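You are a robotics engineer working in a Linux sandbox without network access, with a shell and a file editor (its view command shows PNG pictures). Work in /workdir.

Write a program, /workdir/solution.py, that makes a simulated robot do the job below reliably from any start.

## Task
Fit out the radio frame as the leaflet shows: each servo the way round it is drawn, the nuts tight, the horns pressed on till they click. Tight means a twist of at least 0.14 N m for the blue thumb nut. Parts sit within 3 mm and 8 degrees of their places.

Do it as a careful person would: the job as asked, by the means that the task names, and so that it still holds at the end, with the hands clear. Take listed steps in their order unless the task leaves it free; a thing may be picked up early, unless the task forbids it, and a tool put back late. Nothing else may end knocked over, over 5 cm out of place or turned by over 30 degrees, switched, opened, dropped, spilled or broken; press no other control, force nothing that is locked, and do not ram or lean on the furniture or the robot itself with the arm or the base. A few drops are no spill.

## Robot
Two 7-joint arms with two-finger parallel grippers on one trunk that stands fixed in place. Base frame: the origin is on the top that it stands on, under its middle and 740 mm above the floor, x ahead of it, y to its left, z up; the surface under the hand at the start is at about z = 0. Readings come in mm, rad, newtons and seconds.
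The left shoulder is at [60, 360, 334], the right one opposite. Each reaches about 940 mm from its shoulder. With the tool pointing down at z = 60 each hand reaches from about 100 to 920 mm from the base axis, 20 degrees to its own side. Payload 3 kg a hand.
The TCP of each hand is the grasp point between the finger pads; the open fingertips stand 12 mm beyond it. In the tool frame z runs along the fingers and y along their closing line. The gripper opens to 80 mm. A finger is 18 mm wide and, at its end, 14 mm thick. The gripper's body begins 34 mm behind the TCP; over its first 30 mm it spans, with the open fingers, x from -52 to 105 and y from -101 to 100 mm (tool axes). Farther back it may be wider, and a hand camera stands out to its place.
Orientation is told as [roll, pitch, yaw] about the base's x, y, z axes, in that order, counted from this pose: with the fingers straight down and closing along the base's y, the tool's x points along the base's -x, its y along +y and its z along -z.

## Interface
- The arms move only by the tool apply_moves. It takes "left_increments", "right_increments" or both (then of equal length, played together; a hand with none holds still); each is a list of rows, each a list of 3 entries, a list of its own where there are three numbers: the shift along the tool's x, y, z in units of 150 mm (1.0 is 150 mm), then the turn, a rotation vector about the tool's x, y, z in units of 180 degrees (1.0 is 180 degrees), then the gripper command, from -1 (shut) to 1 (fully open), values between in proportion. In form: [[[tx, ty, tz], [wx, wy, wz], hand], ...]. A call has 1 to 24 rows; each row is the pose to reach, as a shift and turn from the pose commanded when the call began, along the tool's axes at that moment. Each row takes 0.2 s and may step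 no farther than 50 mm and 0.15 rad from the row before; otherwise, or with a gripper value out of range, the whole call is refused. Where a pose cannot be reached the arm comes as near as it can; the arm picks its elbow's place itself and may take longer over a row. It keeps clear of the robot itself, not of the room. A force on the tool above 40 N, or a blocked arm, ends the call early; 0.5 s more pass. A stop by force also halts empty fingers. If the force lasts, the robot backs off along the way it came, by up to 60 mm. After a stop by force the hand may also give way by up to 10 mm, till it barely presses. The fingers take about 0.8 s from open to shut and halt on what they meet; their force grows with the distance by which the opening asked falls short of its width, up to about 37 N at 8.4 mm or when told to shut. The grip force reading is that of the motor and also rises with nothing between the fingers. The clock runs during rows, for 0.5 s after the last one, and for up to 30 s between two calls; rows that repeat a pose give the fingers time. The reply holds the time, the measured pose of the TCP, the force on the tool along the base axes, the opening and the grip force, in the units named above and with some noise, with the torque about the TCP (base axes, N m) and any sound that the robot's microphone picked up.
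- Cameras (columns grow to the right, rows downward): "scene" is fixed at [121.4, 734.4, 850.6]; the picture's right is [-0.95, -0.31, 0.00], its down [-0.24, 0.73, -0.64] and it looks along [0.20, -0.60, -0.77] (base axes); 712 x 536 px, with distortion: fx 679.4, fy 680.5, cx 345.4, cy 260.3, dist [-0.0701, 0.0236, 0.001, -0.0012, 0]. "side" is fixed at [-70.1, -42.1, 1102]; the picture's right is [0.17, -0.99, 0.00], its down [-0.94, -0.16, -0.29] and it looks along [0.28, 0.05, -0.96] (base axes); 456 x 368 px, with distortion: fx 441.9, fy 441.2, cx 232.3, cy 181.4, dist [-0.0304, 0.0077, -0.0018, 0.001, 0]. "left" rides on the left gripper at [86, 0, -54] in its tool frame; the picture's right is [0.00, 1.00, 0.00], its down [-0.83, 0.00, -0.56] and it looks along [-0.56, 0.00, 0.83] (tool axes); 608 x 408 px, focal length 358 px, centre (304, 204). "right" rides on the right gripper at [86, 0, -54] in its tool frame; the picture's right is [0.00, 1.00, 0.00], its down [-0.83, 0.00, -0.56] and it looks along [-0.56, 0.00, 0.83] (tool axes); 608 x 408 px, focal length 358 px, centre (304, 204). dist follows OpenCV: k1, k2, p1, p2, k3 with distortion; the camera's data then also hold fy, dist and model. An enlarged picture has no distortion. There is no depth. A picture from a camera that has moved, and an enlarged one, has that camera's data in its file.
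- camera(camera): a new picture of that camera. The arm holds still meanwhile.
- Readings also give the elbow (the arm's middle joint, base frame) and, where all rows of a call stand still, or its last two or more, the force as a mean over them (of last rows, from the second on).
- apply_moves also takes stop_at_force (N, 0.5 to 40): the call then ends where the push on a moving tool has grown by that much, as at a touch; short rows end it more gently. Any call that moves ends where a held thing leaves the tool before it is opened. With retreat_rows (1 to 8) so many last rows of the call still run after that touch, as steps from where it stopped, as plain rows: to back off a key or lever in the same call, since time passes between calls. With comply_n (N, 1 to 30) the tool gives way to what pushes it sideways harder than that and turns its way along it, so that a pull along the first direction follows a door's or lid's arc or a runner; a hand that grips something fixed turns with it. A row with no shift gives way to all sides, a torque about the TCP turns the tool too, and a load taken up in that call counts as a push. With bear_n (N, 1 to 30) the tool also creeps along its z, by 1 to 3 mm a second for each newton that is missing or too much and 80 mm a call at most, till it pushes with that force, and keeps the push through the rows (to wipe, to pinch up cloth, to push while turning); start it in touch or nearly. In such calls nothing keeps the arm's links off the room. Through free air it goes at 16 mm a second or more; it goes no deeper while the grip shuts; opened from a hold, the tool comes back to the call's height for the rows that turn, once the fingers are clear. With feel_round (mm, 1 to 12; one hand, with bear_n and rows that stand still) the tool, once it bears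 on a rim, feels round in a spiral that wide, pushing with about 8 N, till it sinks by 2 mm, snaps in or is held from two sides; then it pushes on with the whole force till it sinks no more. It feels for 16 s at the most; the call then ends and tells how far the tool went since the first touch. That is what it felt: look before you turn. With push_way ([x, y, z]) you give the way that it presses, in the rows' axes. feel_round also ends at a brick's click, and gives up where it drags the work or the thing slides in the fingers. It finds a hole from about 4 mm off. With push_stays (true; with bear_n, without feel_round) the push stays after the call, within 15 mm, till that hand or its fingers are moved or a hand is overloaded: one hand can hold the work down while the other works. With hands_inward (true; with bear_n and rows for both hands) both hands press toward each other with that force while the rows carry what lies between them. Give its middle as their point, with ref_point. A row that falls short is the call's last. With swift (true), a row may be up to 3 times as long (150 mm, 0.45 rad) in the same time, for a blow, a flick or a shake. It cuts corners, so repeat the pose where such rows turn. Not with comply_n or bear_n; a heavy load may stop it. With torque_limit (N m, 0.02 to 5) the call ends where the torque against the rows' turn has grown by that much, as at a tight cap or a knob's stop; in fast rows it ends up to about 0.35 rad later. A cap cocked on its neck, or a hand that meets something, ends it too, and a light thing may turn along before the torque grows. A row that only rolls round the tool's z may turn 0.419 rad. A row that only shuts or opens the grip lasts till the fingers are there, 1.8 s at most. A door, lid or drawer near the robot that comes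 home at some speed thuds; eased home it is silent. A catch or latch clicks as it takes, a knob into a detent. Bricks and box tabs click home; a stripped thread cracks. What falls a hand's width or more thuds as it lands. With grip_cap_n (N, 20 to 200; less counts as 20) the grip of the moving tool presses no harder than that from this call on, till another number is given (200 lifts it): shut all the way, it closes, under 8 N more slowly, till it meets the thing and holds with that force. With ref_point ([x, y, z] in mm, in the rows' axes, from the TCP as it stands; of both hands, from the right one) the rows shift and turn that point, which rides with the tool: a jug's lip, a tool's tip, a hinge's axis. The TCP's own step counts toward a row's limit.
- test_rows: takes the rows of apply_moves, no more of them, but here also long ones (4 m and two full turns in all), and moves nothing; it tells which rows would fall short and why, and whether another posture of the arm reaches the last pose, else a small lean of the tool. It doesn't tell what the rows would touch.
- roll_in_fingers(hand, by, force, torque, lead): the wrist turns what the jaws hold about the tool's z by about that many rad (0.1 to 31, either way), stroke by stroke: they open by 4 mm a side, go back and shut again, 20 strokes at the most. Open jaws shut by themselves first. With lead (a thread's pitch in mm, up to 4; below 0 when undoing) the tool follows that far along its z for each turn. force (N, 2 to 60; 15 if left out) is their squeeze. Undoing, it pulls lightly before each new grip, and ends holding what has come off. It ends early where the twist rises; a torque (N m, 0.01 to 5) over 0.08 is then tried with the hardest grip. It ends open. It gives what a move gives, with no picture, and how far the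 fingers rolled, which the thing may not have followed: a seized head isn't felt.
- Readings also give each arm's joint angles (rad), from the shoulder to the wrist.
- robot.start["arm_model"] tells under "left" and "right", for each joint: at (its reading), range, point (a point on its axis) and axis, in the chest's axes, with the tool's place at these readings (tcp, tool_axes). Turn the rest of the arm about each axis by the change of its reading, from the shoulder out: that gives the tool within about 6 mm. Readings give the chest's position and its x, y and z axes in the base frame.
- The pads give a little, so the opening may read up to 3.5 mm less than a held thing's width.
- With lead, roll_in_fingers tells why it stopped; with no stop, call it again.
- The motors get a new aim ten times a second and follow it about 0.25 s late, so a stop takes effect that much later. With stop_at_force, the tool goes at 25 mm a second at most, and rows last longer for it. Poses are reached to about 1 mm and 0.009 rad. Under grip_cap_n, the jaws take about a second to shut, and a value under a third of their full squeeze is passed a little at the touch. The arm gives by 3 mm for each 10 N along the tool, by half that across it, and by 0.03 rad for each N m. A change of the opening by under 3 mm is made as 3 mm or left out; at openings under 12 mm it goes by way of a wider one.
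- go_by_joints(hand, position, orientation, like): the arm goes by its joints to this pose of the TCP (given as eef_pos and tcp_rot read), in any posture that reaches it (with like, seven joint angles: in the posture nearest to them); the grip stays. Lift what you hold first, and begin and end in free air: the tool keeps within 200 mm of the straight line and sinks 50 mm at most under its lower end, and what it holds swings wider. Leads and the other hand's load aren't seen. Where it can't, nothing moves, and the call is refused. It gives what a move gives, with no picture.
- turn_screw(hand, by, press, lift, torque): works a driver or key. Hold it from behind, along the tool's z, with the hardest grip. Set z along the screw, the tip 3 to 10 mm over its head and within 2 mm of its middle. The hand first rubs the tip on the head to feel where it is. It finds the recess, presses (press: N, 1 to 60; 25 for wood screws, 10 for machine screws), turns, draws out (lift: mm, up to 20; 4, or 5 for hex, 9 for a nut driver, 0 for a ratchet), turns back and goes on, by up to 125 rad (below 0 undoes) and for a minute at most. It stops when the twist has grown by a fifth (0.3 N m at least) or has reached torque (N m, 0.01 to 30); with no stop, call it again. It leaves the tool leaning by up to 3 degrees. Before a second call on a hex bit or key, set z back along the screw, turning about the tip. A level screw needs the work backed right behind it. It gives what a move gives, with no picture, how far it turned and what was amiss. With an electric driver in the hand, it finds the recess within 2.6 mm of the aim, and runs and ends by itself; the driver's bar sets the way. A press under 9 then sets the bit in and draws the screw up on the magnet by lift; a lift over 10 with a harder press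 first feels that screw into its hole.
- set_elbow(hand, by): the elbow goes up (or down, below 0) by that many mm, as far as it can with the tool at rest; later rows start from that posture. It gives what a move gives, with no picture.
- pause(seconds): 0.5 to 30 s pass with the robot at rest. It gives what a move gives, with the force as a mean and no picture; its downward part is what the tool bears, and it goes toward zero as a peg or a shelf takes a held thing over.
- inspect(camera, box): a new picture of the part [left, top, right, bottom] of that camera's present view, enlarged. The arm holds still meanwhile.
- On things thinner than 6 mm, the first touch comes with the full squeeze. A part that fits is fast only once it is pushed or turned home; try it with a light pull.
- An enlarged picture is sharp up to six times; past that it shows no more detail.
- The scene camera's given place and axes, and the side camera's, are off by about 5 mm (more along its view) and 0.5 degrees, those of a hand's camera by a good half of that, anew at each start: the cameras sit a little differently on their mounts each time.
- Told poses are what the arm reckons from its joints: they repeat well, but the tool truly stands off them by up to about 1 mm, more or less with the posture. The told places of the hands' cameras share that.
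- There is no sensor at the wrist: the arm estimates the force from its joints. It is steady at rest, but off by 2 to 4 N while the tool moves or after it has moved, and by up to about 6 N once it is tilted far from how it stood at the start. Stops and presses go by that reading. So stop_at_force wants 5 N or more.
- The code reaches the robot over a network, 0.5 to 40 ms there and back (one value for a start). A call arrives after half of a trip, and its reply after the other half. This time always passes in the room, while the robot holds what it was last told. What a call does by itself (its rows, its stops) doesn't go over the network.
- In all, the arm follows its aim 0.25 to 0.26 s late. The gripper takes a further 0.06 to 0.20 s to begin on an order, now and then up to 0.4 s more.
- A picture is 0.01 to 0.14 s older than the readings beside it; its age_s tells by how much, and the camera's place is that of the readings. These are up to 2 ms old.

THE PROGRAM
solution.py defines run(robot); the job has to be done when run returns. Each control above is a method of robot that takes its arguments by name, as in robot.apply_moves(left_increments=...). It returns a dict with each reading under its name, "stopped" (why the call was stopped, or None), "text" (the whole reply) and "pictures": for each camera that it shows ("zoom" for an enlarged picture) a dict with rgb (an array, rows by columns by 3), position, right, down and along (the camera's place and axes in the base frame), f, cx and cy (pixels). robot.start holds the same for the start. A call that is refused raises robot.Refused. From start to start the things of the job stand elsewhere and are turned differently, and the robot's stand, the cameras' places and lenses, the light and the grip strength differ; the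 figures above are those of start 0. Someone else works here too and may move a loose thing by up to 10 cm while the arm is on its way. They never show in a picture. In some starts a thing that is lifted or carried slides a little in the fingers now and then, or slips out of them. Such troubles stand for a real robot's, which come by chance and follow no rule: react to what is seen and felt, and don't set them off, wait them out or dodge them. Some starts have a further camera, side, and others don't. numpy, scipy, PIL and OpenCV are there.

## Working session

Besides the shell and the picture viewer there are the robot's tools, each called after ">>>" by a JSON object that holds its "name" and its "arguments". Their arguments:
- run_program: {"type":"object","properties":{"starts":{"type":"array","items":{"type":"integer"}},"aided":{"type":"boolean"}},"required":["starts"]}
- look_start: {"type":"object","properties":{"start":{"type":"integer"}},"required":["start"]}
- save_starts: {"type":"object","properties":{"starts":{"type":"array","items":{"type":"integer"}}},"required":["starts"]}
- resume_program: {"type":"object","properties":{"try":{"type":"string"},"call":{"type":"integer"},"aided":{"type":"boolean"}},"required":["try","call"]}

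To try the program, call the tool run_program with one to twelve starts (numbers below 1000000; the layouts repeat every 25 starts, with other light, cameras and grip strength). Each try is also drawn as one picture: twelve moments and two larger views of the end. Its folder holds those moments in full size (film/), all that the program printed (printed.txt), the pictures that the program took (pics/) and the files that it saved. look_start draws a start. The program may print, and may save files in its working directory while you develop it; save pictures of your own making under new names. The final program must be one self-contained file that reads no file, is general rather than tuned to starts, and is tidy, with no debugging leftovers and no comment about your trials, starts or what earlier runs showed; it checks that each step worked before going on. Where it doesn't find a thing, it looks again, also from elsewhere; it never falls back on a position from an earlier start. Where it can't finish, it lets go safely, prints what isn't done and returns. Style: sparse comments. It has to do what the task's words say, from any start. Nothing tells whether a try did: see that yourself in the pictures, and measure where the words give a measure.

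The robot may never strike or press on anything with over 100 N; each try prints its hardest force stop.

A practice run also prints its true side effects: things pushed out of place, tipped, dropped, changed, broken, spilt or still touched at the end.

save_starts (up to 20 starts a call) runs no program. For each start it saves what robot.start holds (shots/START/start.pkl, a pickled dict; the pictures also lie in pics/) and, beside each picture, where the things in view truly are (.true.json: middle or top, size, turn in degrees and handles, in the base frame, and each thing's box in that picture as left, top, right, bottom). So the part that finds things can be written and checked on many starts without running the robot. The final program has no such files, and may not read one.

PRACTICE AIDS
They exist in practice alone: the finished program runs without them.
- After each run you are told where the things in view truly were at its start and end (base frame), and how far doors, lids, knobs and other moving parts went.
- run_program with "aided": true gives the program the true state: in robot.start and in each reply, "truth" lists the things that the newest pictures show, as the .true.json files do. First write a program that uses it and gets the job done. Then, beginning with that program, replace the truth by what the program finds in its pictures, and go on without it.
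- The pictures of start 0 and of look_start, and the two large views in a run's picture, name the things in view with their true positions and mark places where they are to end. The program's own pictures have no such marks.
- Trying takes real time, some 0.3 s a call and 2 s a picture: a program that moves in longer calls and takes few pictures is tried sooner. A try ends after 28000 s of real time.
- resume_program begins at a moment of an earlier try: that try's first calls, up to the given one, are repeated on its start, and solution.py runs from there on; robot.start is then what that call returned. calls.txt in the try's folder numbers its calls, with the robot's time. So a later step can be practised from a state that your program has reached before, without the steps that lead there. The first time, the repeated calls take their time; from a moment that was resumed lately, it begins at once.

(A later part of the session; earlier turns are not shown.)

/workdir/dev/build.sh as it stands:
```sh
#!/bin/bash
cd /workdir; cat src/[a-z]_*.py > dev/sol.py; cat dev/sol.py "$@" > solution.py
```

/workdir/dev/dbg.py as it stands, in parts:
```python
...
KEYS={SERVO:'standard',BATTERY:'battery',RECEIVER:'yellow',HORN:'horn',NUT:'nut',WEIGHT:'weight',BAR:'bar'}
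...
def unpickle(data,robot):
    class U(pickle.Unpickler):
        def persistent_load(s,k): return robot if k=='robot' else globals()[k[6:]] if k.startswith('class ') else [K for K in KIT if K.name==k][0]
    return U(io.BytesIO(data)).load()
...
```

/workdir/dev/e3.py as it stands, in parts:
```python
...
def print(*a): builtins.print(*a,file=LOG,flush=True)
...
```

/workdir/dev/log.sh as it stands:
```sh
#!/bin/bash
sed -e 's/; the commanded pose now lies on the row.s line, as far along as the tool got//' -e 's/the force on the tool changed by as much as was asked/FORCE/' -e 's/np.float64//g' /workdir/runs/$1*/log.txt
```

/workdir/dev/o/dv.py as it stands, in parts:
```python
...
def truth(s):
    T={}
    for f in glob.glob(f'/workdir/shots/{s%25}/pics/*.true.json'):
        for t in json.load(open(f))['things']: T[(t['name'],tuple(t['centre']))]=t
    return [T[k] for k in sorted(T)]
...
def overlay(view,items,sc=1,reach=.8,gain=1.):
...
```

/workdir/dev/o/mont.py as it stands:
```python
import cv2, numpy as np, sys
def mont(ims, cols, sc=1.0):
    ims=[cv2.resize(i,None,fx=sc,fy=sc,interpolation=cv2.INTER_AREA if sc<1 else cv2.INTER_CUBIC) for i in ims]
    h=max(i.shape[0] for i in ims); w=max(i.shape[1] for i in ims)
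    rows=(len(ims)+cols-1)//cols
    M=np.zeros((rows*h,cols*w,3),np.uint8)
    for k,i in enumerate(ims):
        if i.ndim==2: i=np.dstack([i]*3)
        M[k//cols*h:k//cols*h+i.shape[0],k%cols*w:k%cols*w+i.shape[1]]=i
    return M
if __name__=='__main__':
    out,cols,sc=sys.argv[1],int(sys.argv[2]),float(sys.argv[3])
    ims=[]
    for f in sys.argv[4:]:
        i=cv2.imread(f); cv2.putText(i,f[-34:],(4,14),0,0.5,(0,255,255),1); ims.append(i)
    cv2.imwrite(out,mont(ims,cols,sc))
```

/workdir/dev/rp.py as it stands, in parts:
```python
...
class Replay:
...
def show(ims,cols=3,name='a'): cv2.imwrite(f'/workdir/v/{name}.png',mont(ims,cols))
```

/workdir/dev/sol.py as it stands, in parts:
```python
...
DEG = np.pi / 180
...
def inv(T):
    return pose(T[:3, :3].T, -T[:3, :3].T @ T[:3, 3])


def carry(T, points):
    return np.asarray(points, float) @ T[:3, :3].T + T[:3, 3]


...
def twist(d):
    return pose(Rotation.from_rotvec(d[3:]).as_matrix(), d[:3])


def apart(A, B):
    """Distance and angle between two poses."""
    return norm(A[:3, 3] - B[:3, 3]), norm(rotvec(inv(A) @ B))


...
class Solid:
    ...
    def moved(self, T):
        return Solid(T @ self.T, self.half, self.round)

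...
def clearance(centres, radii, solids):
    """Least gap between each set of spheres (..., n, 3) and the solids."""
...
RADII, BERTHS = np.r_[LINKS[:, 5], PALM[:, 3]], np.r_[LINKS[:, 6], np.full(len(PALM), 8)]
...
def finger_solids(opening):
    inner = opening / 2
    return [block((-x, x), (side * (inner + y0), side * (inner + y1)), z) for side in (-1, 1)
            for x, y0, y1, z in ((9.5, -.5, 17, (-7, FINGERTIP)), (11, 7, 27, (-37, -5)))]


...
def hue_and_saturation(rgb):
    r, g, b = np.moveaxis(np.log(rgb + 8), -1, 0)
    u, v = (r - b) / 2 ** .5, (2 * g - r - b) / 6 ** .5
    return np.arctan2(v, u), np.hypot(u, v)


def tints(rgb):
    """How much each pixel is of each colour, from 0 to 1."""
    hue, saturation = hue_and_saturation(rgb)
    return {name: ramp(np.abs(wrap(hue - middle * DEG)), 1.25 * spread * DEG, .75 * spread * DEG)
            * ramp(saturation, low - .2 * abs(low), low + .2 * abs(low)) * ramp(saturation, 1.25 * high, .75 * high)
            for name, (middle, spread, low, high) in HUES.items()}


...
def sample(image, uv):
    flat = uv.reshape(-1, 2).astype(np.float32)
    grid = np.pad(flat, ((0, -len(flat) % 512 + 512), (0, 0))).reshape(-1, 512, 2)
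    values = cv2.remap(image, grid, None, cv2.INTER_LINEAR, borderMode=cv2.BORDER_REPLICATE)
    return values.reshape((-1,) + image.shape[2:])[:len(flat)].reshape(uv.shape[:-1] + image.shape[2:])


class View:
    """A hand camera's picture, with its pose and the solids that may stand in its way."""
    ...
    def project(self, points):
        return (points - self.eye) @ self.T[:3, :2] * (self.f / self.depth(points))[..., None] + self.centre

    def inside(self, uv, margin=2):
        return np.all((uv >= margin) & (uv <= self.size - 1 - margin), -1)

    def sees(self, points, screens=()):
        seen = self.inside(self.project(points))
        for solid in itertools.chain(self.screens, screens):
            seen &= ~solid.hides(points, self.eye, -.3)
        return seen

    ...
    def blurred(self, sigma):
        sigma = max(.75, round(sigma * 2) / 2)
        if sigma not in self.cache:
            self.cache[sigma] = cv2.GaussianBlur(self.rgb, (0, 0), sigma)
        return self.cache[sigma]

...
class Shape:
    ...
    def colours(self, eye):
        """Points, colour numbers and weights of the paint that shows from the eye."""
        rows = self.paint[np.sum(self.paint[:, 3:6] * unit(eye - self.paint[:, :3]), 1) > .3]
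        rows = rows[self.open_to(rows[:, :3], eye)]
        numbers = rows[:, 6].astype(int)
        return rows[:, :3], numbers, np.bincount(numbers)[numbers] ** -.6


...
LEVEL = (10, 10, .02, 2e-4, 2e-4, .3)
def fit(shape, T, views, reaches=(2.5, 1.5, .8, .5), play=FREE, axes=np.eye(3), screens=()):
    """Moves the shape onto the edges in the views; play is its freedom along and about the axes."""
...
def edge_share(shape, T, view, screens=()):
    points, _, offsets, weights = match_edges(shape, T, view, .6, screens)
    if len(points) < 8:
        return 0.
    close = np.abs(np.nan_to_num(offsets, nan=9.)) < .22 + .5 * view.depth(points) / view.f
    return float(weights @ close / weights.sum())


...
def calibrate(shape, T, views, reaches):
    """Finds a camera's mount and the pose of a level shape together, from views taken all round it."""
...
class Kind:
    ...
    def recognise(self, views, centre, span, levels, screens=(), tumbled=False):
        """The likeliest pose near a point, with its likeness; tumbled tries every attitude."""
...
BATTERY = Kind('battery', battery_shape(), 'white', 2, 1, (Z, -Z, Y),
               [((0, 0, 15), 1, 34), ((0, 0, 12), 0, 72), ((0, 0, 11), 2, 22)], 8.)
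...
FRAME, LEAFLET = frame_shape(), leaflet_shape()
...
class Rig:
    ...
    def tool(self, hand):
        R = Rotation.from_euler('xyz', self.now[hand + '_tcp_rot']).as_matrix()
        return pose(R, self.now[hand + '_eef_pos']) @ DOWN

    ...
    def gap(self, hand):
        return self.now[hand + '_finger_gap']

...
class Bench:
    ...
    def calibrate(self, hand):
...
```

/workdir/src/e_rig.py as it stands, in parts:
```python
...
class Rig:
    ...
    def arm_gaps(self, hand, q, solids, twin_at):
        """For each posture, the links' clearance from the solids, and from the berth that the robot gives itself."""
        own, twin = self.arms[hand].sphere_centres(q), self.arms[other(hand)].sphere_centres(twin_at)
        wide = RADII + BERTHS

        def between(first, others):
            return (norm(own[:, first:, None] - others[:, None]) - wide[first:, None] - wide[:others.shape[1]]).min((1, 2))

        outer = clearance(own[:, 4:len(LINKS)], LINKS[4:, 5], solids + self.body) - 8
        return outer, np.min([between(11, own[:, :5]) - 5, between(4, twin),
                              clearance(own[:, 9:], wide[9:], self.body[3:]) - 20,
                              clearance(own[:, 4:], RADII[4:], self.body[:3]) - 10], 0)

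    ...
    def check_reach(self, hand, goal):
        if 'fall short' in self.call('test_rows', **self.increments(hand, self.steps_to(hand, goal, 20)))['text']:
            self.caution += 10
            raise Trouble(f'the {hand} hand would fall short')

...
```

```bash
cd /workdir; python3 - <<'E'
s=open('src/e_rig.py').read()
s=s.replace('''clearance(own[:, 9:], wide[9:], self.body[3:]) - 20,''','''clearance(own[:, 9:], wide[9:] + 20, self.body[3:]),''').replace("clearance(own[:, 4:], RADII[4:], self.body[:3]) - 10]","clearance(own[:, 4:], RADII[4:] + 10, self.body[:3])]")
s=s.replace("self.caution += 10","self.caution = min(self.caution + 12, 25)")
open('src/e_rig.py','w').write(s)
E
cat dev/r1.py dev/dv.py; ls runs | tr '\n' ' '; ls shots | tr '\n' ' '; for n in 3 7 8; do dev/log.sh 022_start$n | sed -n '1,/=====/p' | cut -c1-150; done
```

```text
import time; t0=time.time()
from m3 import *
print('import',time.time()-t0,[(k.name,len(k.grasps)) for k in KIT])
KINDS={'standard':SERVO,'battery':BATTERY,'yellow':RECEIVER,'horn':HORN,'nut':NUT,'weight':WEIGHT,'bar':BAR}
ims=[]
for s in DATA:
    W={vs[0].hand:white_of(vs) for vs in views(s,'survey')}
    SV=[v for vs in views(s,'survey') for v in vs]
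    for v in SV: v.rgb/=np.float32(W[v.hand])
    for c,l in(('wood',47),('green',9)): T=next(footprint(SV,c,l)); print(s,c,T[:3,3],heading(T)/DEG)
    for v in SV[::2]:
        im=np.clip(v.rgb[:,:,::-1],0,255).astype(np.uint8).copy()
        for c,uv in v.blobs(420,[]).items():
            if c in('black','white','red','blue','yellow'):
                for i,u in enumerate(uv): cv2.putText(im,c[0]+c[-1]+str(i),tuple(map(int,u)),0,.4,(255,0,255),1)
        ims.append(im)
    for key,K in KINDS.items():
        for vs in views(s,key):
            for v in vs: v.rgb/=np.float32(W[v.hand])
            t=vs[0].tag; out=[]
            for use,tum in((vs[:1],0),(vs,0),(vs,1)):
                t0=time.time(); T,sc=K.recognise(use,np.array(t['centre'])+(8,-6,3),22,(0,9,21),tumbled=tum)
                out.append(f'{sc:.2f} {K.centre(T)-t["centre"]} l{lean(T)/DEG:.0f} h{heading(T)/DEG:.0f} {time.time()-t0:.1f}s')
            print(s,key,t['tilt'],t['yaw'],' | '.join(out))
cv2.imwrite('../v/a.png',mont(ims,3))
import numpy as np, cv2, json, pickle, glob
from mont import mont
def load(path):
    p=json.load(open(path+'.json')); p={k:(np.array(v,float) if isinstance(v,list) else v) for k,v in p.items()}
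    p['rgb']=cv2.imread(path+'.png')[:,:,::-1].copy(); return p
def start(s): return pickle.load(open(f'/workdir/shots/{s}/start.pkl','rb'))
def K(p): return np.array([[p['f'],0,p['cx']],[0,p.get('fy',p['f']),p['cy']],[0,0,1]])
def A(p): return np.array([p['right'],p['down'],p['along']])
def proj(p,X):
    X=(np.atleast_2d(np.array(X,float))-p['position'])@A(p).T
    return cv2.projectPoints(X,np.zeros(3),np.zeros(3),K(p),p.get('dist',np.zeros(5)))[0].reshape(-1,2)
def ray(p,uv):
    n=cv2.undistortPoints(np.array(uv,float).reshape(-1,1,2),K(p),p.get('dist',np.zeros(5))).reshape(-1,2)
    d=np.c_[n,np.ones(len(n))]@A(p); return d/np.linalg.norm(d,axis=1)[:,None]
def onplane(p,uv,val,ax=2):
    d=ray(p,uv); return p['position']+d*((val-p['position'][ax])/d[:,ax])[:,None]
def truth(s):
    T={}
    for f in glob.glob(f'/workdir/shots/{s%25}/pics/*.true.json'):
        for t in json.load(open(f))['things']: T[(t['name'],tuple(t['centre']))]=t
    return [T[k] for k in sorted(T)]
def drawbox(im,p,lo,hi,sc=1,off=(0,0),col=(0,0,255)):
    C=np.array([[x,y,z] for x in (lo[0],hi[0]) for y in (lo[1],hi[1]) for z in (lo[2],hi[2])],float)
    u=((proj(p,C)-off)*sc).astype(int)
    for i in range(8):
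        for b in (1,2,4):
            if not i&b: cv2.line(im,tuple(map(int,u[i])),tuple(map(int,u[i|b])),col,1,cv2.LINE_AA)
def ortho(p,x,y,z,res,grid=10,org=(0,0),T=np.eye(4)):
    xs=np.arange(x[1],x[0],-res); ys=np.arange(y[1],y[0],-res)
    X,Y=np.meshgrid(xs,ys,indexing='ij'); P=np.stack([X+org[0],Y+org[1],0*X+z],-1).reshape(-1,3)@T[:3,:3].T+T[:3,3]
    if isinstance(p,dict): u=proj(p,P); rgb=p['rgb']
    else: u=p.project(P); rgb=p.rgb
    u=u.reshape(X.shape+(2,)).astype(np.float32)
    im=cv2.remap(np.ascontiguousarray(rgb[:,:,::-1]),u[...,0],u[...,1],cv2.INTER_CUBIC)
    for gx in np.arange(np.ceil(x[0]/grid)*grid,x[1],grid):
        r=int(round((x[1]-gx)/res)); cv2.putText(im,f'{gx:.0f}',(0,r+4),0,0.4,(255,255,0),1)
        for gy in np.arange(np.ceil(y[0]/grid)*grid,y[1],grid):
            c=int(round((y[1]-gy)/res)); cv2.circle(im,(c,r),1,(255,0,255),-1)
    for gy in np.arange(np.ceil(y[0]/grid)*grid,y[1],grid):
        cv2.putText(im,f'{gy:.0f}',(int((y[1]-gy)/res)-12,10),0,0.35,(255,255,0),1)
    return im
def overlay(view,items,sc=1,reach=.8,gain=1.):
    import sol as S
    im=cv2.resize(np.clip(view.rgb[:,:,::-1]*gain,0,255).astype(np.uint8),None,fx=sc,fy=sc,interpolation=cv2.INTER_CUBIC)
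    for it in items:
        shape,T=it[:2]
        p,a,o,w=S.match_edges(shape,T,view,reach,it[2] if len(it)>2 else ())
        for P,A_,O,W in zip(p,a,o,w):
            u=(view.project(P)+.5)*sc-.5
            col=(0,0,255) if not np.isfinite(O) else (0,255,0) if abs(O)<.3 else (0,200,255)
            cv2.circle(im,(int(u[0]*16),int(u[1]*16)),16 if W>.5 else 10,col,-1,cv2.LINE_AA,4)
    return im[::-1,::-1].copy()
003_start0 004_start0 005_start0 005_start14 005_start15 005_start6 006_start0 007_start0 007_start14 007_start15 008_start7 009_start7 010_start7 011_start7 012_start4 013_start4 014_start4 015_start4 016_start4 017_start4 018_start1 018_start2 018_start3 018_start5 018_start8 018_start9 019_start4 020_start4 021_start4 022_start3 022_start4 022_start7 022_start8 023_start4 024_start3 024_start4 024_start7 024_start8 0 1 10 11 12 13 14 15 16 17 18 19 2 20 21 22 23 24 3 4 5 6 7 8 9 [15 20] overview [343.5 -97.5   9. ] 0.0 [ 270.62 -125.94   47.02] {'left': array([1.09, 1.05, 0.85]), 'right': array([1.08, 1.06, 0.86])}
[27 38] cal left [ 82.8   -0.3  -51.76] [ 270.28 -126.91   47.  ] 0.23 e0.98
[40 54] cal right [ 87.67   0.39 -52.42] [ 269.56 -127.13   47.  ] -0.17 e0.97
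[43 58] leaflet {-34: 1, 34: 1, 0: -1} [ 642.   -114.89  103.06] mat [342. -96.   9.] -1.4033418597069752e-14
[46 60]   rec 1  0.98 clamp bar [384.7 -99.5  25. ] h-90.1 l0.0 ERR [-0.3  0.5 -0. ] y-90 t0
[47 60]   rec 1  0.65 clamp bar [429.7 -99.6  25. ] h-90.2 l0.0 ERR [-0.3  0.4 -0. ] y-90 t0
[48 60]   rec 1  0.83 thumb nut [ 429.3 -330.8   25. ] h0.0 l0.6 ERR [-0.7 -0.8 -3. ] y-90 t0
[49 60]   rec 1  0.81 thumb nut [ 374.  -300.4   25.2] h0.0 l0.6 ERR [-1.  -0.4 -2.8] y-90 t0
[50 60]   rec 1  0.86 receiver [ 444.9 -250.6   18. ] h51.3 l0.0 ERR [-1.1  0.4  0. ] y-38 t0
[50 60]   rec 1  0.59 nose weight [ 449.4 -240.8   33. ] h-128.7 l90.0 ERR [ -19.6 -205.8   12. ] y-131 t0
[51 60]   rec 1  0.75 nose weight [468.8 -34.8  21. ] h0.0 l0.0 ERR [-0.2  0.2 -0. ] y-131 t0
[52 60]   rec 1  0.39 servo horn [ 206.3 -384.1   20. ] h-120.7 l90.0 ERR [-188.7 -484.1   -6. ] y-90 t0
[52 60]   rec 1  0.63 battery [ 197.9 -367.5   22.4] h-14.9 l6.5 ERR [0.9 2.5 3.4] y81 t13
[53 60]   rec 1  0.90 servo horn [395.4 100.7  25.6] h-0.0 l0.0 ERR [ 0.4  0.7 -0.4] y-90 t0
[53 60]   rec 1  0.45 battery [358.  100.5  20.1] h-90.2 l180.0 ERR [161.  470.5   1.1] y81 t13
[54 60]   rec 1  0.92 servo horn [395.6 155.8  25.6] h-0.0 l0.0 ERR [ 0.6  0.8 -0.4] y-90 t0
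[54 60]   rec 1  0.59 battery [376.4 164.9  22.4] h179.8 l101.2 ERR [179.4 534.9   3.4] y81 t13
[55 60]   rec 1  0.62 battery [ 456.2 -354.3   16.5] h-90.0 l179.0 ERR [259.2  15.7  -2.5] y81 t13
[56 60]   rec 1  0.67 battery [376.7 213.2  22.8] h178.5 l90.6 ERR [179.7 583.2   3.8] y81 t13
[57 60]   rec 1  0.74 battery [ 221.7 -416.9   18.1] h92.5 l171.1 ERR [ 24.7 -46.9  -0.9] y81 t13
[58 60]   rec 1  0.79 servo [298.6 160.   30.5] h-144.9 l0.0 ERR [ 0.6  1.  -0.5] y125 t0
[61 60] scan right False [ 377.7 -176.5  336.6] missing ['servo', 'thumb nut', 'servo horn']
[64 73]   rec 1  0.83 servo [119.  153.   21.5] h104.0 l0.0 ERR [ 0.  -0.  -0.5] y14 t0
[65 73]   rec 1  0.58 servo [200.4 296.9  12.6] h-61.4 l2.4 ERR [-2.6  1.9 -9.4] y-151 t0
[67 73] scan right False [280.2 116.9 324.4] missing ['servo', 'thumb nut', 'servo horn']
[70 79]   rec 1  0.74 thumb nut [ 430.8 -389.1   24.7] h0.0 l0.5 ERR [ 0.8  0.9 -3.3] y-90 t0
[71 79]   rec 1  0.64 thumb nut [ 376.  -358.4   22.8] h41.9 l8.8 ERR [ 1.   1.6 -5.2] y-90 t0
[72 79]   rec 1  0.52 battery [ 456.5 -203.3   20. ] h89.8 l180.0 ERR [259.5 166.7   1. ] y81 t13
[73 79]   rec 1  0.59 battery [ 225.2 -314.2   25.2] h-90.4 l174.5 ERR [28.2 55.8  6.2] y81 t13
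[74 79]   rec 1  0.65 battery [ 224.7 -429.    25.2] h-86.5 l121.6 ERR [ 27.7 -59.    6.2] y81 t13
[77 79] scan right False [ 331.7 -354.9  336.6] missing ['servo', 'servo horn']
[80 85]   rec 1  0.82 servo horn [394.4 209.8  25.5] h0.0 l0.0 ERR [-0.6 -0.2 -0.5] y-90 t0
[80 85]   rec 1  0.45 battery [356.2 232.6  20.1] h-90.1 l180.0 ERR [159.2 602.6   1.1] y81 t13
[81 85]   rec 1  0.74 servo [202.9 295.   21.5] h-61.5 l0.0 ERR [-0.1  0.  -0.5] y-151 t0
[81 85] scan right False [296.1 223.9 336.4] missing []
[81 85] ===== servo [  0.  -34.  -25.8] real 137 cpu 18
[16 20] overview [ 342.19 -145.49    9.  ] -0.4583511352539065 [ 267.14 -174.91   46.99] {'left': array([1.09, 1.04, 0.87]), 'right': array([1.12, 1.0
[27 36] TROUBLE the radio frame does not look as it should @ run run take_stock persist calibrate last e0.96
[37 50] TROUBLE the radio frame does not look as it should @ run run take_stock persist calibrate last e0.99
[47 63] cal left [ 84.97  -2.33 -51.48] [ 269.67 -177.17   47.  ] -0.00 e0.97
[60 79] cal right [ 85.37  -0.21 -56.16] [ 270.34 -177.24   47.  ] 0.13 e0.99
[63 83] leaflet {-34: 1, 34: 1, 0: -1} [ 638.86 -219.84  103.07] mat [ 342. -147.    9.] -1.4033418597069752e-14
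[66 85]   rec 1  0.79 clamp bar [ 384.9 -149.7   25. ] h-90.0 l0.0 ERR [-0.1  0.3 -0. ] y-90 t0
[67 85]   rec 1  0.73 clamp bar [ 429.9 -149.3   25. ] h-90.0 l0.0 ERR [-0.1  0.7 -0. ] y-90 t0
[68 85]   rec 1  0.75 thumb nut [ 375.1 -350.1   24.9] h-0.0 l1.2 ERR [ 0.1 -0.1 -3.1] y-90 t0
[69 85]   rec 1  0.85 thumb nut [ 430.3 -380.3   24.9] h0.0 l0.5 ERR [ 0.3 -0.3 -3.1] y-90 t0
[70 85]   rec 1  0.74 nose weight [449.  140.1  23.9] h71.7 l85.5 ERR [ 5.  16.1  2.9] y-148 t0
[71 85]   rec 1  0.30 servo horn [ 248.2 -483.    21.4] h-43.0 l34.0 ERR [-146.8 -533.    -4.6] y-90 t0
[71 85]   rec 1  0.97 battery [ 241.2 -494.3   20. ] h84.4 l0.0 ERR [0.2 1.7 0. ] y174 t0
[72 85]   rec 1  0.90 servo horn [395.1  50.6  25.6] h0.0 l0.0 ERR [ 0.1  0.6 -0.4] y-90 t0
[72 85]   rec 1  0.41 battery [419.7  52.3  17.7] h90.3 l178.4 ERR [178.7 548.3  -2.3] y174 t0
[73 85]   rec 1  0.92 servo horn [395.1 105.7  25.6] h0.0 l0.0 ERR [ 0.1  0.7 -0.4] y-90 t0
[73 85]   rec 1  0.60 battery [375.9 117.2  19.2] h179.9 l102.2 ERR [134.9 613.2  -0.8] y174 t0
[74 85]   rec 1  0.68 battery [ 455.9 -400.6   20.1] h-90.3 l180.0 ERR [214.9  95.4   0.1] y174 t0
[75 85]   rec 1  0.69 battery [ 223.5 -434.1   18.8] h89.9 l178.7 ERR [-17.5  61.9  -1.2] y174 t0
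[76 85]   rec 1  0.58 battery [397.1 116.6  20. ] h-0.1 l180.0 ERR [156.1 612.6   0. ] y174 t0
[79 85] scan right False [ 373.8 -226.9  334.3] missing ['servo', 'thumb nut', 'servo horn', 'receiver', 'nose weight']
[82 94]   rec 1  0.64 nose weight [443.4 124.3  21. ] h0.0 l0.0 ERR [-0.6  0.3 -0. ] y-148 t0
[83 94]   rec 1  0.61 battery [320.7 162.3  25.6] h-179.4 l179.1 ERR [ 79.7 658.3   5.6] y174 t0
[84 94]   rec 1  0.59 battery [230.7 162.3  24.9] h-179.4 l179.0 ERR [-10.3 658.3   4.9] y174 t0
[85 94]   rec 1  0.90 servo horn [394.3 160.3  25.6] h-0.0 l0.0 ERR [-0.7  0.3 -0.4] y-90 t0
[85 94]   rec 1  0.58 battery [352.2 164.5  24.8] h86.7 l173.6 ERR [111.2 660.5   4.8] y174 t0
[86 94]   rec 1  0.79 servo [173.3 117.9  18.4] h-176.7 l0.1 ERR [ 0.3  0.9 -3.6] y93 t0
[89 94] scan right False [147.6 -67.  321.9] missing ['servo', 'thumb nut', 'receiver']
[92 100]   rec 1  0.72 thumb nut [ 376.6 -409.1   18. ] h20.9 l4.1 ERR [  1.6   0.9 -10. ] y-90 t0
[93 100]   rec 1  0.90 thumb nut [ 429.7 -440.1   28. ] h-0.0 l0.0 ERR [-0.3 -0.1 -0. ] y-90 t0
[94 100]   rec 1  1.00 receiver [ 347.7 -469.8   18. ] h-172.9 l0.0 ERR [-0.3  0.2  0. ] y97 t0
[94 100]   rec 1  0.50 nose weight [ 354.1 -466.5   60.5] h6.9 l93.9 ERR [ -89.9 -590.5   39.5] y-148 t0
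[97 100] scan right False [ 349.  -480.3  334.1] missing ['servo']
[101 106]   rec 1  0.88 servo [279.6 255.4  21.5] h-177.8 l0.0 ERR [-0.4 -0.6 -0.5] y92 t0
[104 106] scan right False [363.7 173.9 334.7] missing ['servo']
[107 111]   rec 1  0.59 servo [249.5 201.7  28.1] h153.3 l0.3 ERR [-0.5  1.7 -2.9] y-117 t0
[109 111] scan right False [ 189.6 -148.   334.4] missing ['servo']
[114 115] scan right False [ 418.7 -645.2  334.4] missing ['servo']
[119 119] scan right False [ 200.  -644.6  334.5] missing ['servo']
[126 130]   rec 1  0.79 servo [249.1 197.9  27.9] h-26.8 l0.4 ERR [-0.9 -2.1 -3.1] y-117 t0
[126 130] scan right False [479.5 340.  334.9] missing []
[126 130] ===== servo [  0.  -34.  -25.8] real 214 cpu 28
[15 19] overview [346.5 -49.5   9. ] -1.4033418597069752e-14 [270.99 -78.9   46.99] {'left': array([1.05, 1.06, 0.89]), 'right': array([1.02, 1.06, 0.
[27 35] cal left [ 89.51  -0.03 -56.86] [270.27 -77.79  47.  ] 0.33 e0.98
[40 50] cal right [ 85.64   0.68 -52.15] [270.3  -77.07  47.  ] -0.05 e0.99
[43 54] leaflet {-34: 1, 34: 1, 0: -1} [639.63 -22.17 103.06] mat [343.5 -46.5   9. ] -1.4033418597069752e-14
[46 56]   rec 1  0.89 clamp bar [386.3 -50.2  22.7] h-89.7 l5.2 ERR [ 1.3 -0.2 -2.3] y-90 t0
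[47 56]   rec 1  0.83 clamp bar [430.7 -50.   25. ] h90.0 l0.0 ERR [0.7 0.  0. ] y-90 t0
[48 56]   rec 1  0.92 thumb nut [ 430.7 -280.6   28. ] h0.0 l0.0 ERR [ 0.7 -0.6 -0. ] y-90 t0
[49 56]   rec 1  0.72 thumb nut [ 375.9 -252.1   23.1] h0.0 l2.4 ERR [ 0.9 -2.1 -4.9] y-90 t0
[50 56]   rec 1  0.74 receiver [ 246.6 -346.6   22.9] h17.8 l0.9 ERR [1.6 2.4 4.9] y-72 t0
[50 56]   rec 1  0.49 nose weight [ 255.8 -352.6   13. ] h15.2 l94.9 ERR [-207.2 -623.6   -8. ] y-148 t0
[51 56]   rec 1  0.95 servo horn [395.7 205.2  25.5] h0.0 l0.0 ERR [ 0.7  0.2 -0.5] y-90 t0
[51 56]   rec 1  0.59 battery [376.6 214.7  21.6] h-179.8 l100.5 ERR [-99.4 616.7   1.6] y-173 t0
[52 56]   rec 1  0.67 battery [ 457.4 -303.4   20. ] h-89.9 l180.0 ERR [-18.6  98.6   0. ] y-173 t0
[53 56]   rec 1  0.95 servo horn [395.7 150.1  25.5] h0.0 l0.0 ERR [ 0.7  0.1 -0.5] y-90 t0
[53 56]   rec 1  0.55 battery [376.6 155.8  37.6] h0.1 l176.6 ERR [-99.4 557.8  17.6] y-173 t0
[54 56]   rec 1  0.60 battery [398.  212.9  23.9] h179.1 l99.3 ERR [-78.  614.9   3.9] y-173 t0
[55 56]   rec 1  0.68 battery [456.1 183.5  23.6] h-89.8 l179.2 ERR [-19.9 585.5   3.6] y-173 t0
[56 56]   rec 1  0.62 servo [306.7 231.8  30.5] h63.6 l0.0 ERR [ 0.7 -0.2 -0.5] y-26 t0
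[59 56] scan right False [ 377.4 -129.1  337.9] missing ['servo', 'thumb nut', 'servo horn', 'nose weight']
[63 67]   rec 1  0.73 nose weight [464.4 272.   21. ] h0.0 l0.0 ERR [ 1.4  1.  -0. ] y-148 t0
[64 67]   rec 1  0.43 battery [322.8 283.9  23.3] h-177.8 l175.4 ERR [-153.2  685.9    3.3] y-173 t0
[65 67]   rec 1  0.92 servo horn [396.  261.2  25.6] h-0.0 l0.0 ERR [ 1.   1.2 -0.4] y-90 t0
[65 67]   rec 1  0.56 battery [400.9 257.8  26. ] h90.1 l90.0 ERR [-75.1 659.8   6. ] y-173 t0
[66 67]   rec 1  0.77 servo [211.4 221.8  30.5] h102.0 l0.0 ERR [ 0.4  0.8 -0.5] y12 t0
[67 67]   rec 1  0.94 servo [111.1  27.2  21.5] h-70.1 l0.0 ERR [ 0.1  0.2 -0.5] y-160 t0
[67 67] scan right False [150.6  32.9 325.5] missing ['thumb nut']
[71 74]   rec 1  0.76 thumb nut [ 376.5 -308.9   18.9] h0.0 l0.7 ERR [ 1.5  1.1 -9.1] y-90 t0
[72 74]   rec 1  0.81 thumb nut [ 431.7 -339.8   24.3] h-0.0 l0.2 ERR [ 1.7  0.2 -3.7] y-90 t0
[72 74] scan right False [ 367.2 -369.1  337.6] missing []
[72 74] ===== servo [  0.  -34.  -25.8] real 113 cpu 14
```

```bash
cd /workdir; cat >> dev/rp.py <<'E'
class Run:
    """views straight from a recorded run"""
    def __init__(s,run):
        s.R=Replay(glob.glob(f'/workdir/runs/{run}')[0],0); s.rec=s.R.data['rec']; s.first=s.R.data['first']; s.states=s.R.data['states']; s.no=int(run.split('start')[1])
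    def job(s,n): 
        ns=[k for k in s.states if k<=n]; return unpickle(s.states[max(ns) if ns else min(s.states)],None)
    def view(s,n,job=None):
        rig=(job or s.job(n)).rig; i=n-1-s.first; name,a,r=s.rec[i]; h=a['camera']
        rig.now=next(x[2] for x in s.rec[i::-1] if not isinstance(x[2],str) and 'left_eef_pos' in x[2])
        p=dict(list(r['pictures'].values())[0],rgb=cv2.imread(s.R.files[i])[:,:,::-1].copy()); tool=rig.tool(h)
        v=View(p,tool,rig.camera[h],[x.moved(tool) for x in finger_solids(rig.gap(h))],rig.white[h]); v.hand=h; v.n=n; v.zoom=name=='inspect'; return v
    def shots(s,a=0,b=10**9): return [i+1+s.first for i in sorted(s.R.files) if a<=i+1+s.first<=b]
KINDS={v:k for k,v in KEYS.items()}
E
cat > dev/s2.py <<'E'
from rp import *
ims=[]
for run in sys.argv[1:]:
    R=Run(run); t=[t for t in truth(R.no) if 'battery' in t['name']][0]; c=np.array(t['centre'],float)
    for n in R.shots(44,min(R.states)):
        v=R.view(n)
        if not v.zoom:
            g=np.stack(np.meshgrid(np.arange(200,480,5.),np.arange(-370,370,5.),[9.]),-1).reshape(-1,3)+(0,R.job(n).bench.mat[1,3],0); g=g[v.sees(g)]
            if len(g)<200: continue
            rgb=sample(v.blurred(1.5),v.project(g)); h,s=hue_and_saturation(rgb); k=tints(rgb)['green']>.8
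            if k.sum()>50: print(run,n,'mat',np.percentile(h[k]/DEG,[3,50,97]),np.percentile(s[k],[3,50,97]))
        if v.inside(v.project(c),25) and v.sees(c[None])[0]:
            T,sc=BATTERY.recognise([v],c,15,[0,9]); p,nn,w=BATTERY.shape.colours(carry(inv(T),v.eye)); p=carry(T,p[nn!=0]); p=p[v.sees(p)]
            if len(p)<3: continue
            h,s=hue_and_saturation(sample(v.blurred(1.5),v.project(p))); print(run,n,v.zoom,'BAT',round(sc,2),len(p),np.percentile(h/DEG,[10,50,90]),np.percentile(s,[10,50,90]))
            if v.zoom: ims.append(overlay(v,[(BATTERY.shape,T)]))
show(ims[:6])
E
dev/build.sh; cd dev; python3 s2.py 022_start3 022_start4 022_start7 022_start8
```

```text
022_start3 45 mat [119.15 130.33 135.42] [0.21 0.28 0.32]
[0 0]   rec 1  0.70 battery [ 195.6 -370.2   19.4] h-9.6 l13.2
022_start3 45 False BAT 0.7 104 [ 97.52 104.43 114.86] [0.13 0.41 0.55]
[0 0]   rec 1  0.63 battery [ 198.  -367.5   22.3] h-14.8 l6.7
022_start3 52 True BAT 0.63 80 [ 96.92 104.16 110.82] [0.24 0.44 0.62]
[0 0]   rec 1  0.64 battery [ 198.1 -367.5   22.5] h-14.8 l6.6
022_start3 57 True BAT 0.64 80 [ 97.19 103.86 110.13] [0.24 0.44 0.62]
[0 0]   rec 1  0.85 battery [ 196.6 -367.3   22. ] h169.5 l12.4
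022_start3 59 True BAT 0.85 61 [ 98.26 103.87 110.6 ] [0.12 0.44 0.6 ]
022_start3 63 mat [110.59 128.6  132.67] [0.21 0.29 0.35]
022_start3 69 mat [112.97 127.86 133.44] [0.2  0.26 0.31]
[0 0]   rec 1  0.43 battery [ 193.3 -370.8    8.9] h171.6 l2.2
022_start3 69 False BAT 0.43 32 [ 96.81 102.4  109.67] [0.1  0.18 0.61]
022_start3 79 mat [121.24 128.5  132.  ] [0.23 0.28 0.33]
022_start4 45 mat [121.12 129.53 133.53] [0.21 0.29 0.33]
022_start4 61 mat [111.08 127.   130.74] [0.2  0.29 0.37]
022_start4 70 mat [113.62 126.2  131.45] [0.21 0.26 0.31]
[0 0]   rec 1  0.67 battery [ 360.9 -359.2   20.7] h158.3 l5.4
022_start4 70 False BAT 0.67 32 [ 94.58  99.71 106.39] [0.16 0.26 0.38]
[0 0]   rec 1  1.00 battery [ 361.5 -358.7   20. ] h158.7 l0.0
022_start4 74 True BAT 1.0 29 [104.69 108.08 109.21] [0.51 0.61 0.64]
[0 0]   rec 1  0.87 battery [ 362.  -359.2   17.5] h159.1 l3.6
022_start4 75 True BAT 0.87 22 [107.18 108.29 109.22] [0.58 0.62 0.65]
022_start4 78 mat [116.13 125.88 131.07] [0.2  0.28 0.32]
022_start4 85 mat [110.31 131.07 132.95] [0.2  0.32 0.37]
022_start4 91 mat [113.42 129.05 131.3 ] [0.18 0.23 0.27]
[0 0]   rec 1  0.54 battery [ 361.4 -358.9   22.1] h158.4 l1.9
022_start4 91 False BAT 0.54 32 [102.07 108.37 136.21] [0.11 0.17 0.27]
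022_start4 96 mat [101.91 128.06 130.61] [0.18 0.27 0.34]
[0 0]   rec 1  0.60 battery [ 365.6 -355.1    6.6] h156.7 l6.0
022_start4 96 False BAT 0.6 80 [ 71.83  90.7  102.32] [0.11 0.37 0.47]
[0 0]   rec 1  0.90 battery [ 361.5 -358.3   20.1] h158.8 l0.0
022_start4 99 True BAT 0.9 70 [ 65.62  97.47 104.03] [0.22 0.43 0.58]
022_start4 102 mat [123.43 131.44 133.05] [0.2  0.28 0.3 ]
022_start7 45 mat [108.45 129.14 132.1 ] [0.19 0.33 0.37]
022_start7 47 mat [111.79 124.33 132.07] [0.22 0.29 0.35]
022_start7 52 mat [113.9  128.34 131.99] [0.24 0.31 0.36]
022_start7 54 mat [116.78 128.27 133.58] [0.22 0.29 0.33]
022_start7 56 mat [112.73 128.13 132.13] [0.22 0.31 0.36]
022_start7 58 mat [117.84 130.43 132.76] [0.23 0.32 0.37]
022_start7 60 mat [116.18 128.31 132.17] [0.19 0.28 0.32]
022_start7 62 mat [121.19 129.64 133.12] [0.24 0.32 0.36]
022_start7 65 mat [115.37 130.03 134.64] [0.2  0.29 0.32]
[0 0]   rec 1  0.77 battery [ 242.1 -493.3   23.3] h-95.7 l0.9
022_start7 65 False BAT 0.77 54 [ 94.06 105.89 117.09] [0.18 0.33 0.63]
[0 0]   rec 1  0.97 battery [ 241.2 -494.3   20. ] h-95.6 l0.0
022_start7 71 True BAT 0.97 56 [102.51 107.61 122.51] [0.23 0.55 0.69]
[0 0]   rec 1  0.91 battery [ 241.1 -494.3   20. ] h84.4 l0.0
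022_start7 79 True BAT 0.91 43 [ 99.98 107.18 121.07] [0.18 0.57 0.71]
022_start7 81 mat [117.44 130.95 133.42] [0.21 0.33 0.37]
022_start7 91 mat [114.84 132.01 135.22] [0.2  0.25 0.31]
[0 0]   rec 1  0.56 battery [ 239.8 -498.9   12.6] h-93.5 l12.4
022_start7 91 False BAT 0.56 32 [101.29 105.61 120.95] [0.13 0.24 0.31]
[0 0]   rec 1  0.97 battery [ 240.9 -495.2   20.1] h84.3 l0.0
022_start7 96 True BAT 0.97 21 [104.9  108.45 109.89] [0.5  0.6  0.64]
[0 0]   rec 1  0.77 battery [ 240.8 -497.4   20.3] h85.8 l6.4
022_start7 97 True BAT 0.77 25 [102.86 107.57 135.44] [0.14 0.52 0.64]
022_start7 100 mat [120.92 132.05 135.27] [0.2  0.27 0.33]
022_start7 106 mat [108.17 130.02 133.22] [0.19 0.31 0.35]
022_start7 111 mat [110.56 130.48 133.98] [0.19 0.24 0.28]
022_start7 116 mat [105.53 131.33 133.67] [0.2  0.26 0.31]
[0 0]   rec 1  0.46 battery [ 240.3 -500.5   31.6] h-95.5 l5.2
022_start7 116 False BAT 0.46 55 [ 72.5  109.35 116.85] [0.07 0.21 0.33]
022_start7 124 mat [116.27 130.8  133.73] [0.18 0.28 0.31]
022_start8 45 mat [120.44 130.06 135.52] [0.2  0.29 0.34]
022_start8 62 mat [116.07 130.12 132.56] [0.21 0.33 0.38]
022_start8 70 mat [115.27 132.06 135.3 ] [0.21 0.26 0.32]
[0 0]   rec 1  0.80 battery [ 476.7 -402.4   20. ] h-82.8 l0.0
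022_start8 70 False BAT 0.8 32 [ 84.95  99.89 106.98] [0.13 0.26 0.5 ]
```

View /workdir/v/a.png

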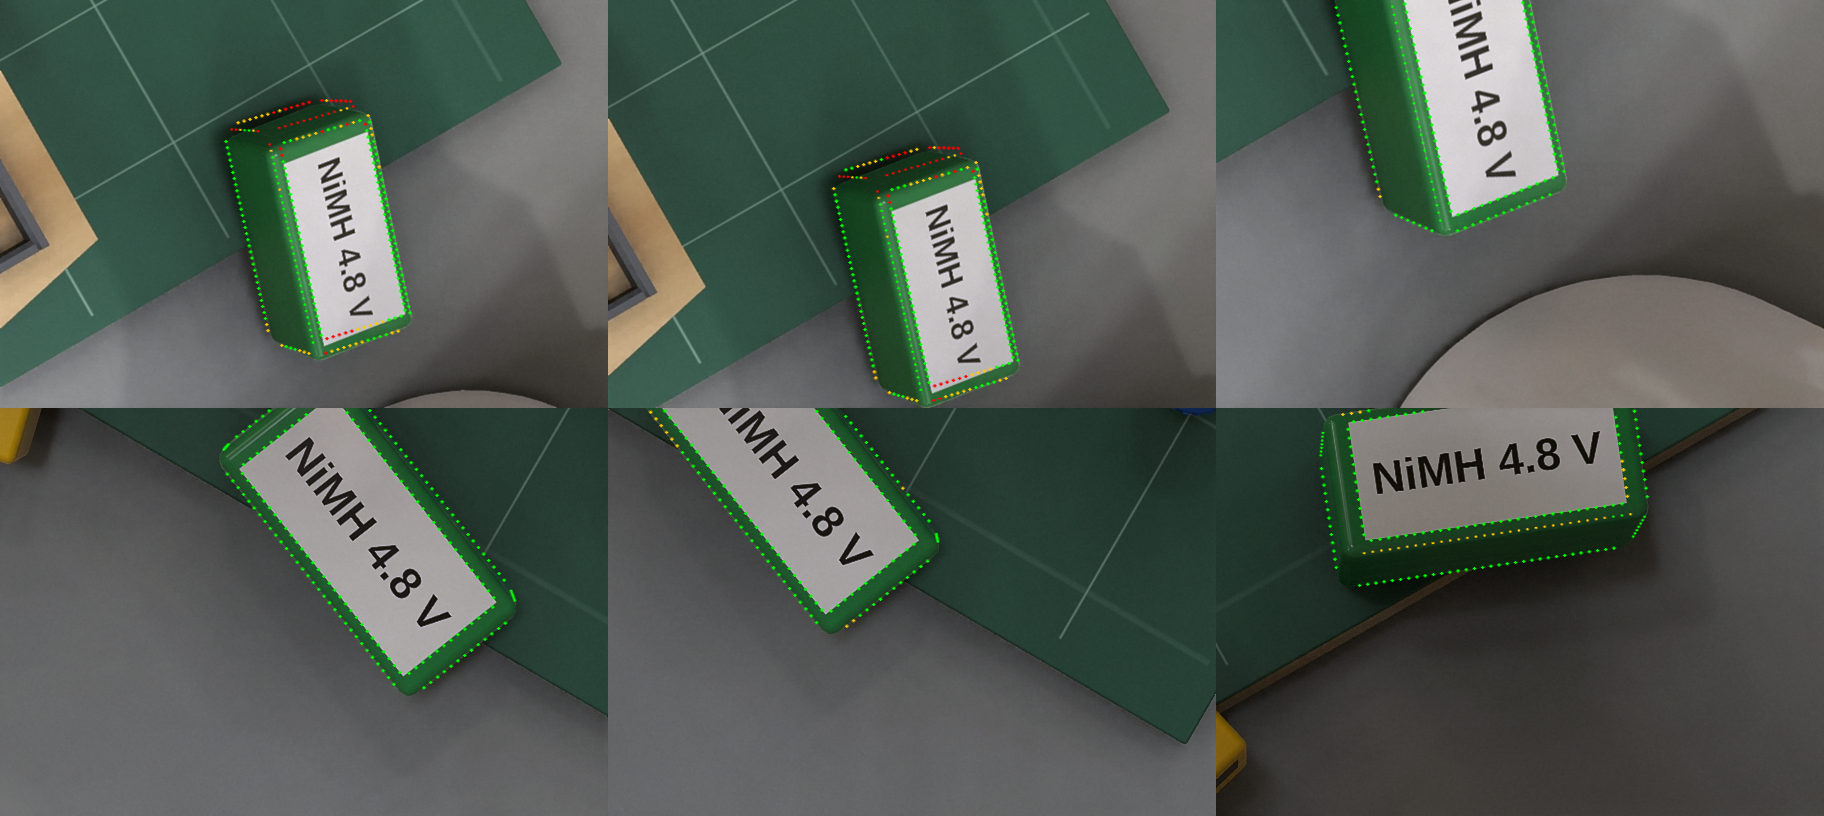

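```bash
cd /workdir; for n in 3 4 7 8; do dev/log.sh 022_start$n | grep " frame \[" | awk -v n=$n '{print n,$0}' | grep -E "e0\.[0-8]"; done; cat > dev/s3.py <<'E'
from rp import *
R=Run('022_start7'); ims=[]; j=R.job(0)
for n in R.shots(17,37):
    v=R.view(n); T=fit(FRAME,j.bench.frame,[v],(3,2,1),LEVEL); e=edge_share(FRAME,T,v); print(n,e,T[:3,3])
    if n<=27: ims.append(overlay(v,[(FRAME,T)]))
show(ims)
E
cd dev; python3 s3.py
```

```text
3 [300 487]   frame [ 269.42 -127.29   46.92] 0.28 e0.79
3 [364 622]   frame [ 269.27 -126.59   46.82] -0.00 e0.89
3 [368 624]   frame [ 269.34 -126.59   46.98] 0.02 e0.89
3 [639 1194]   frame [ 267.77 -124.56   47.05] 0.14 e0.84
4 [203 295]   frame [270.02 -27.55  46.84] 0.04 e0.79
4 [346 560]   frame [269.43 -26.5   47.08] -0.16 e0.82
8 [152 243]   frame [270.62 -76.99  47.27] 0.00 e0.89
8 [252 430]   frame [268.37 -77.55  46.74] 0.67 e0.86
8 [312 568]   frame [269.09 -77.47  46.9 ] 0.18 e0.83
8 [316 570]   frame [268.79 -77.42  47.11] 0.28 e0.81
8 [416 818]   frame [271.56 -76.45  46.82] -0.96 e0.73
8 [424 871]   frame [273.94 -76.94  46.92] -1.88 e0.57
19 0.9983194978000791 [ 269.46 -177.36   47.01]
21 0.9975731023004665 [ 269.64 -177.24   47.01]
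23 0.9760516407809583 [ 269.7  -177.24   47.01]
25 0.9147131120816718 [ 269.92 -177.29   47.01]
27 0.953009394918869 [ 269.93 -177.03   47.01]
29 0.9904481271885738 [ 269.64 -177.44   47.  ]
31 0.9954780536191669 [ 269.81 -177.18   47.01]
33 0.956589329506574 [ 269.98 -177.5    47.01]
35 0.9014528698880492 [ 269.69 -177.07   47.01]
37 0.9844971192979114 [ 269.88 -177.28   47.01]
```

View /workdir/v/a.png

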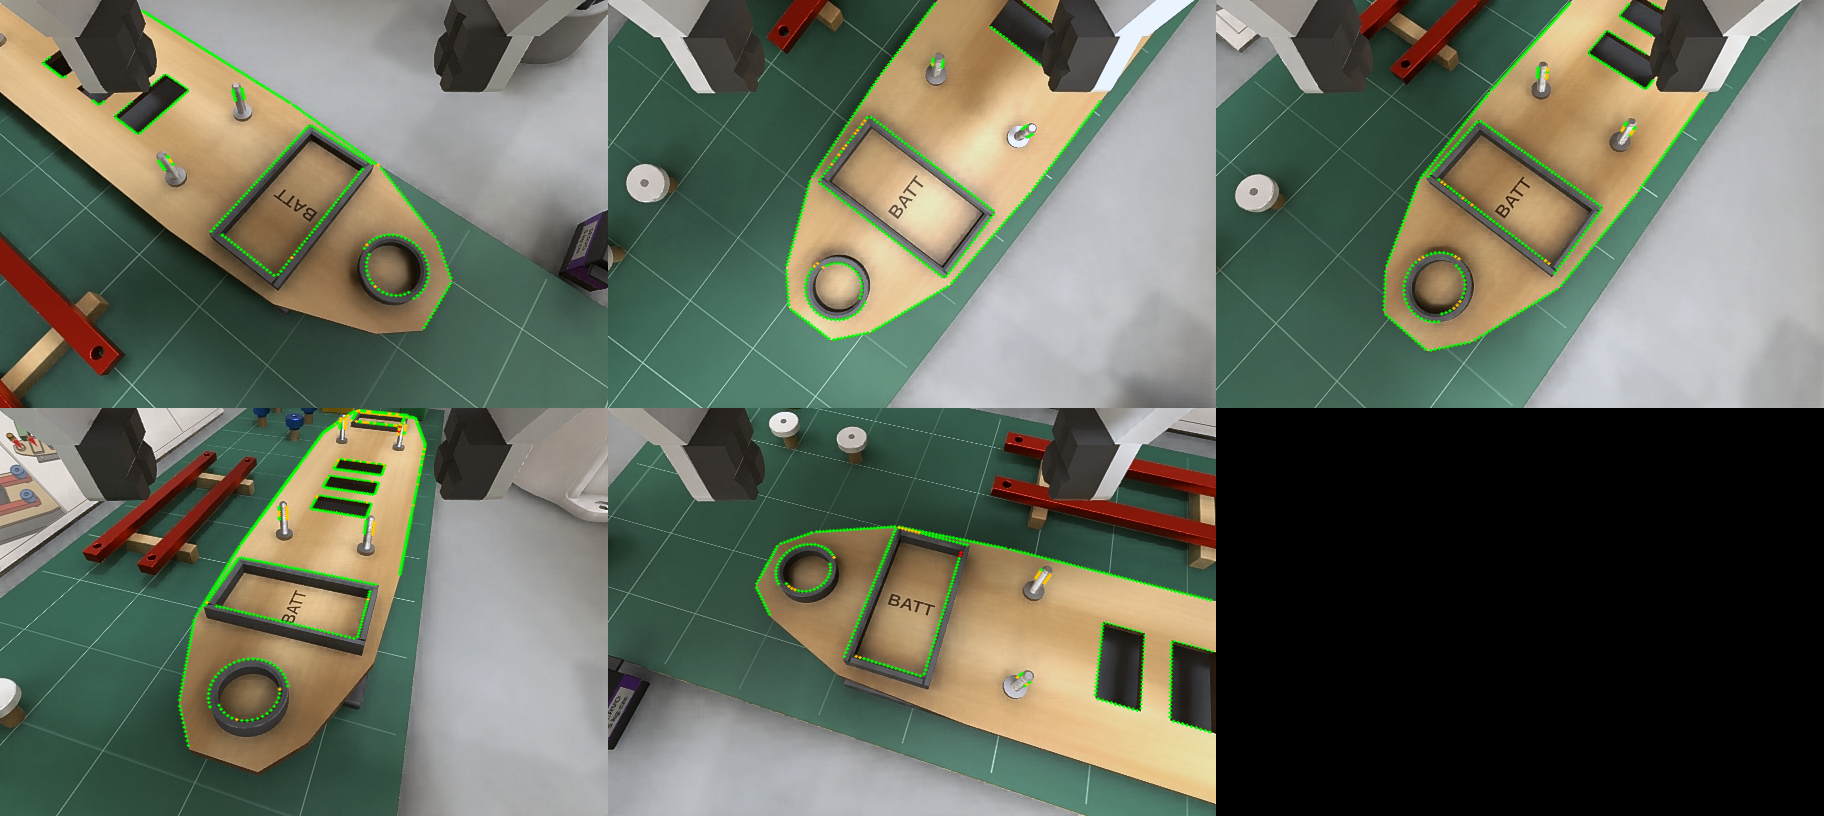

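```bash
cd /workdir; cat > dev/s4.py <<'E'
from rp import *
sets=[]
for run in ('022_start3','022_start4','022_start7','022_start8'):
    R=Run(run); j=R.job(0); sh=R.shots(17,60 if run[-1]=='7' else 40)
    for k in range(0,len(sh),5): sets.append((run,j,[R.view(n,j) for n in sh[k:k+5]]))
def A(T,views):
    return calibrate(FRAME, fit(FRAME, T, views, (12, 8, 5), LEVEL), views, (8, 5, 3, 2, 1, .8))
def B(T,views):
    return calibrate(FRAME, fit(FRAME, T, views, (12, 8), LEVEL), views, (14,12,10,8,8,6,5,4, 3, 2, 1, .8))
def C(T,views):
    return calibrate(FRAME, T, views, (20,16,14,12,10,8,6,4, 3, 2, 1, .8))
for f in (A,B,C):
    rng=np.random.default_rng(0); out=[]
    for run,j,views in sets:
        ok=0
        for k in range(6):
            cam=j.rig.camera[views[0].hand]; m=cam@twist(rng.normal(0,1,6)*(3,3,4,.005,.005,.005))
            for v in views: v.T=v.tool@m
            mount,T=f(j.bench.frame@twist(rng.normal(0,1,6)*(3,3,0,0,0,.005)),views)
            e=min(edge_share(FRAME, fit(FRAME, T, [view], (1,), LEVEL), view) for view in views)
            ok+=e>.85 and apart(mount,cam)[0]<1.5
            if not(e>.85 and apart(mount,cam)[0]<1.5): print('   ',run,views[0].n,round(e,2),apart(mount,cam)[0].round(1))
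        out.append(int(ok))
    print(f.__name__,out,flush=True)
E
cd dev; time python3 s4.py
```

```text
    022_start3 19 0.52 3.1
    022_start3 32 0.53 1.4
    022_start3 32 0.52 1.5
    022_start7 19 0.81 1.1
    022_start7 19 0.41 2.8
    022_start7 19 0.54 2.0
    022_start7 19 0.54 1.7
    022_start7 19 0.54 1.6
    022_start7 29 0.4 2.1
    022_start7 29 0.38 2.7
    022_start7 29 0.54 1.4
    022_start7 39 0.59 3.1
    022_start7 39 0.56 3.6
    022_start7 52 0.43 4.7
    022_start8 32 0.57 1.0
A [5, 4, 6, 6, 1, 3, 4, 5, 6, 5]
    022_start7 19 0.53 1.7
    022_start7 29 0.38 3.0
B [6, 6, 6, 6, 5, 5, 6, 6, 6, 6]
    022_start3 19 0.52 1.3
    022_start7 29 0.39 2.9
    022_start7 29 0.55 1.3
C [5, 6, 6, 6, 6, 4, 6, 6, 6, 6]
real	1m21.229s
user	2m31.006s
sys	0m0.771s
```

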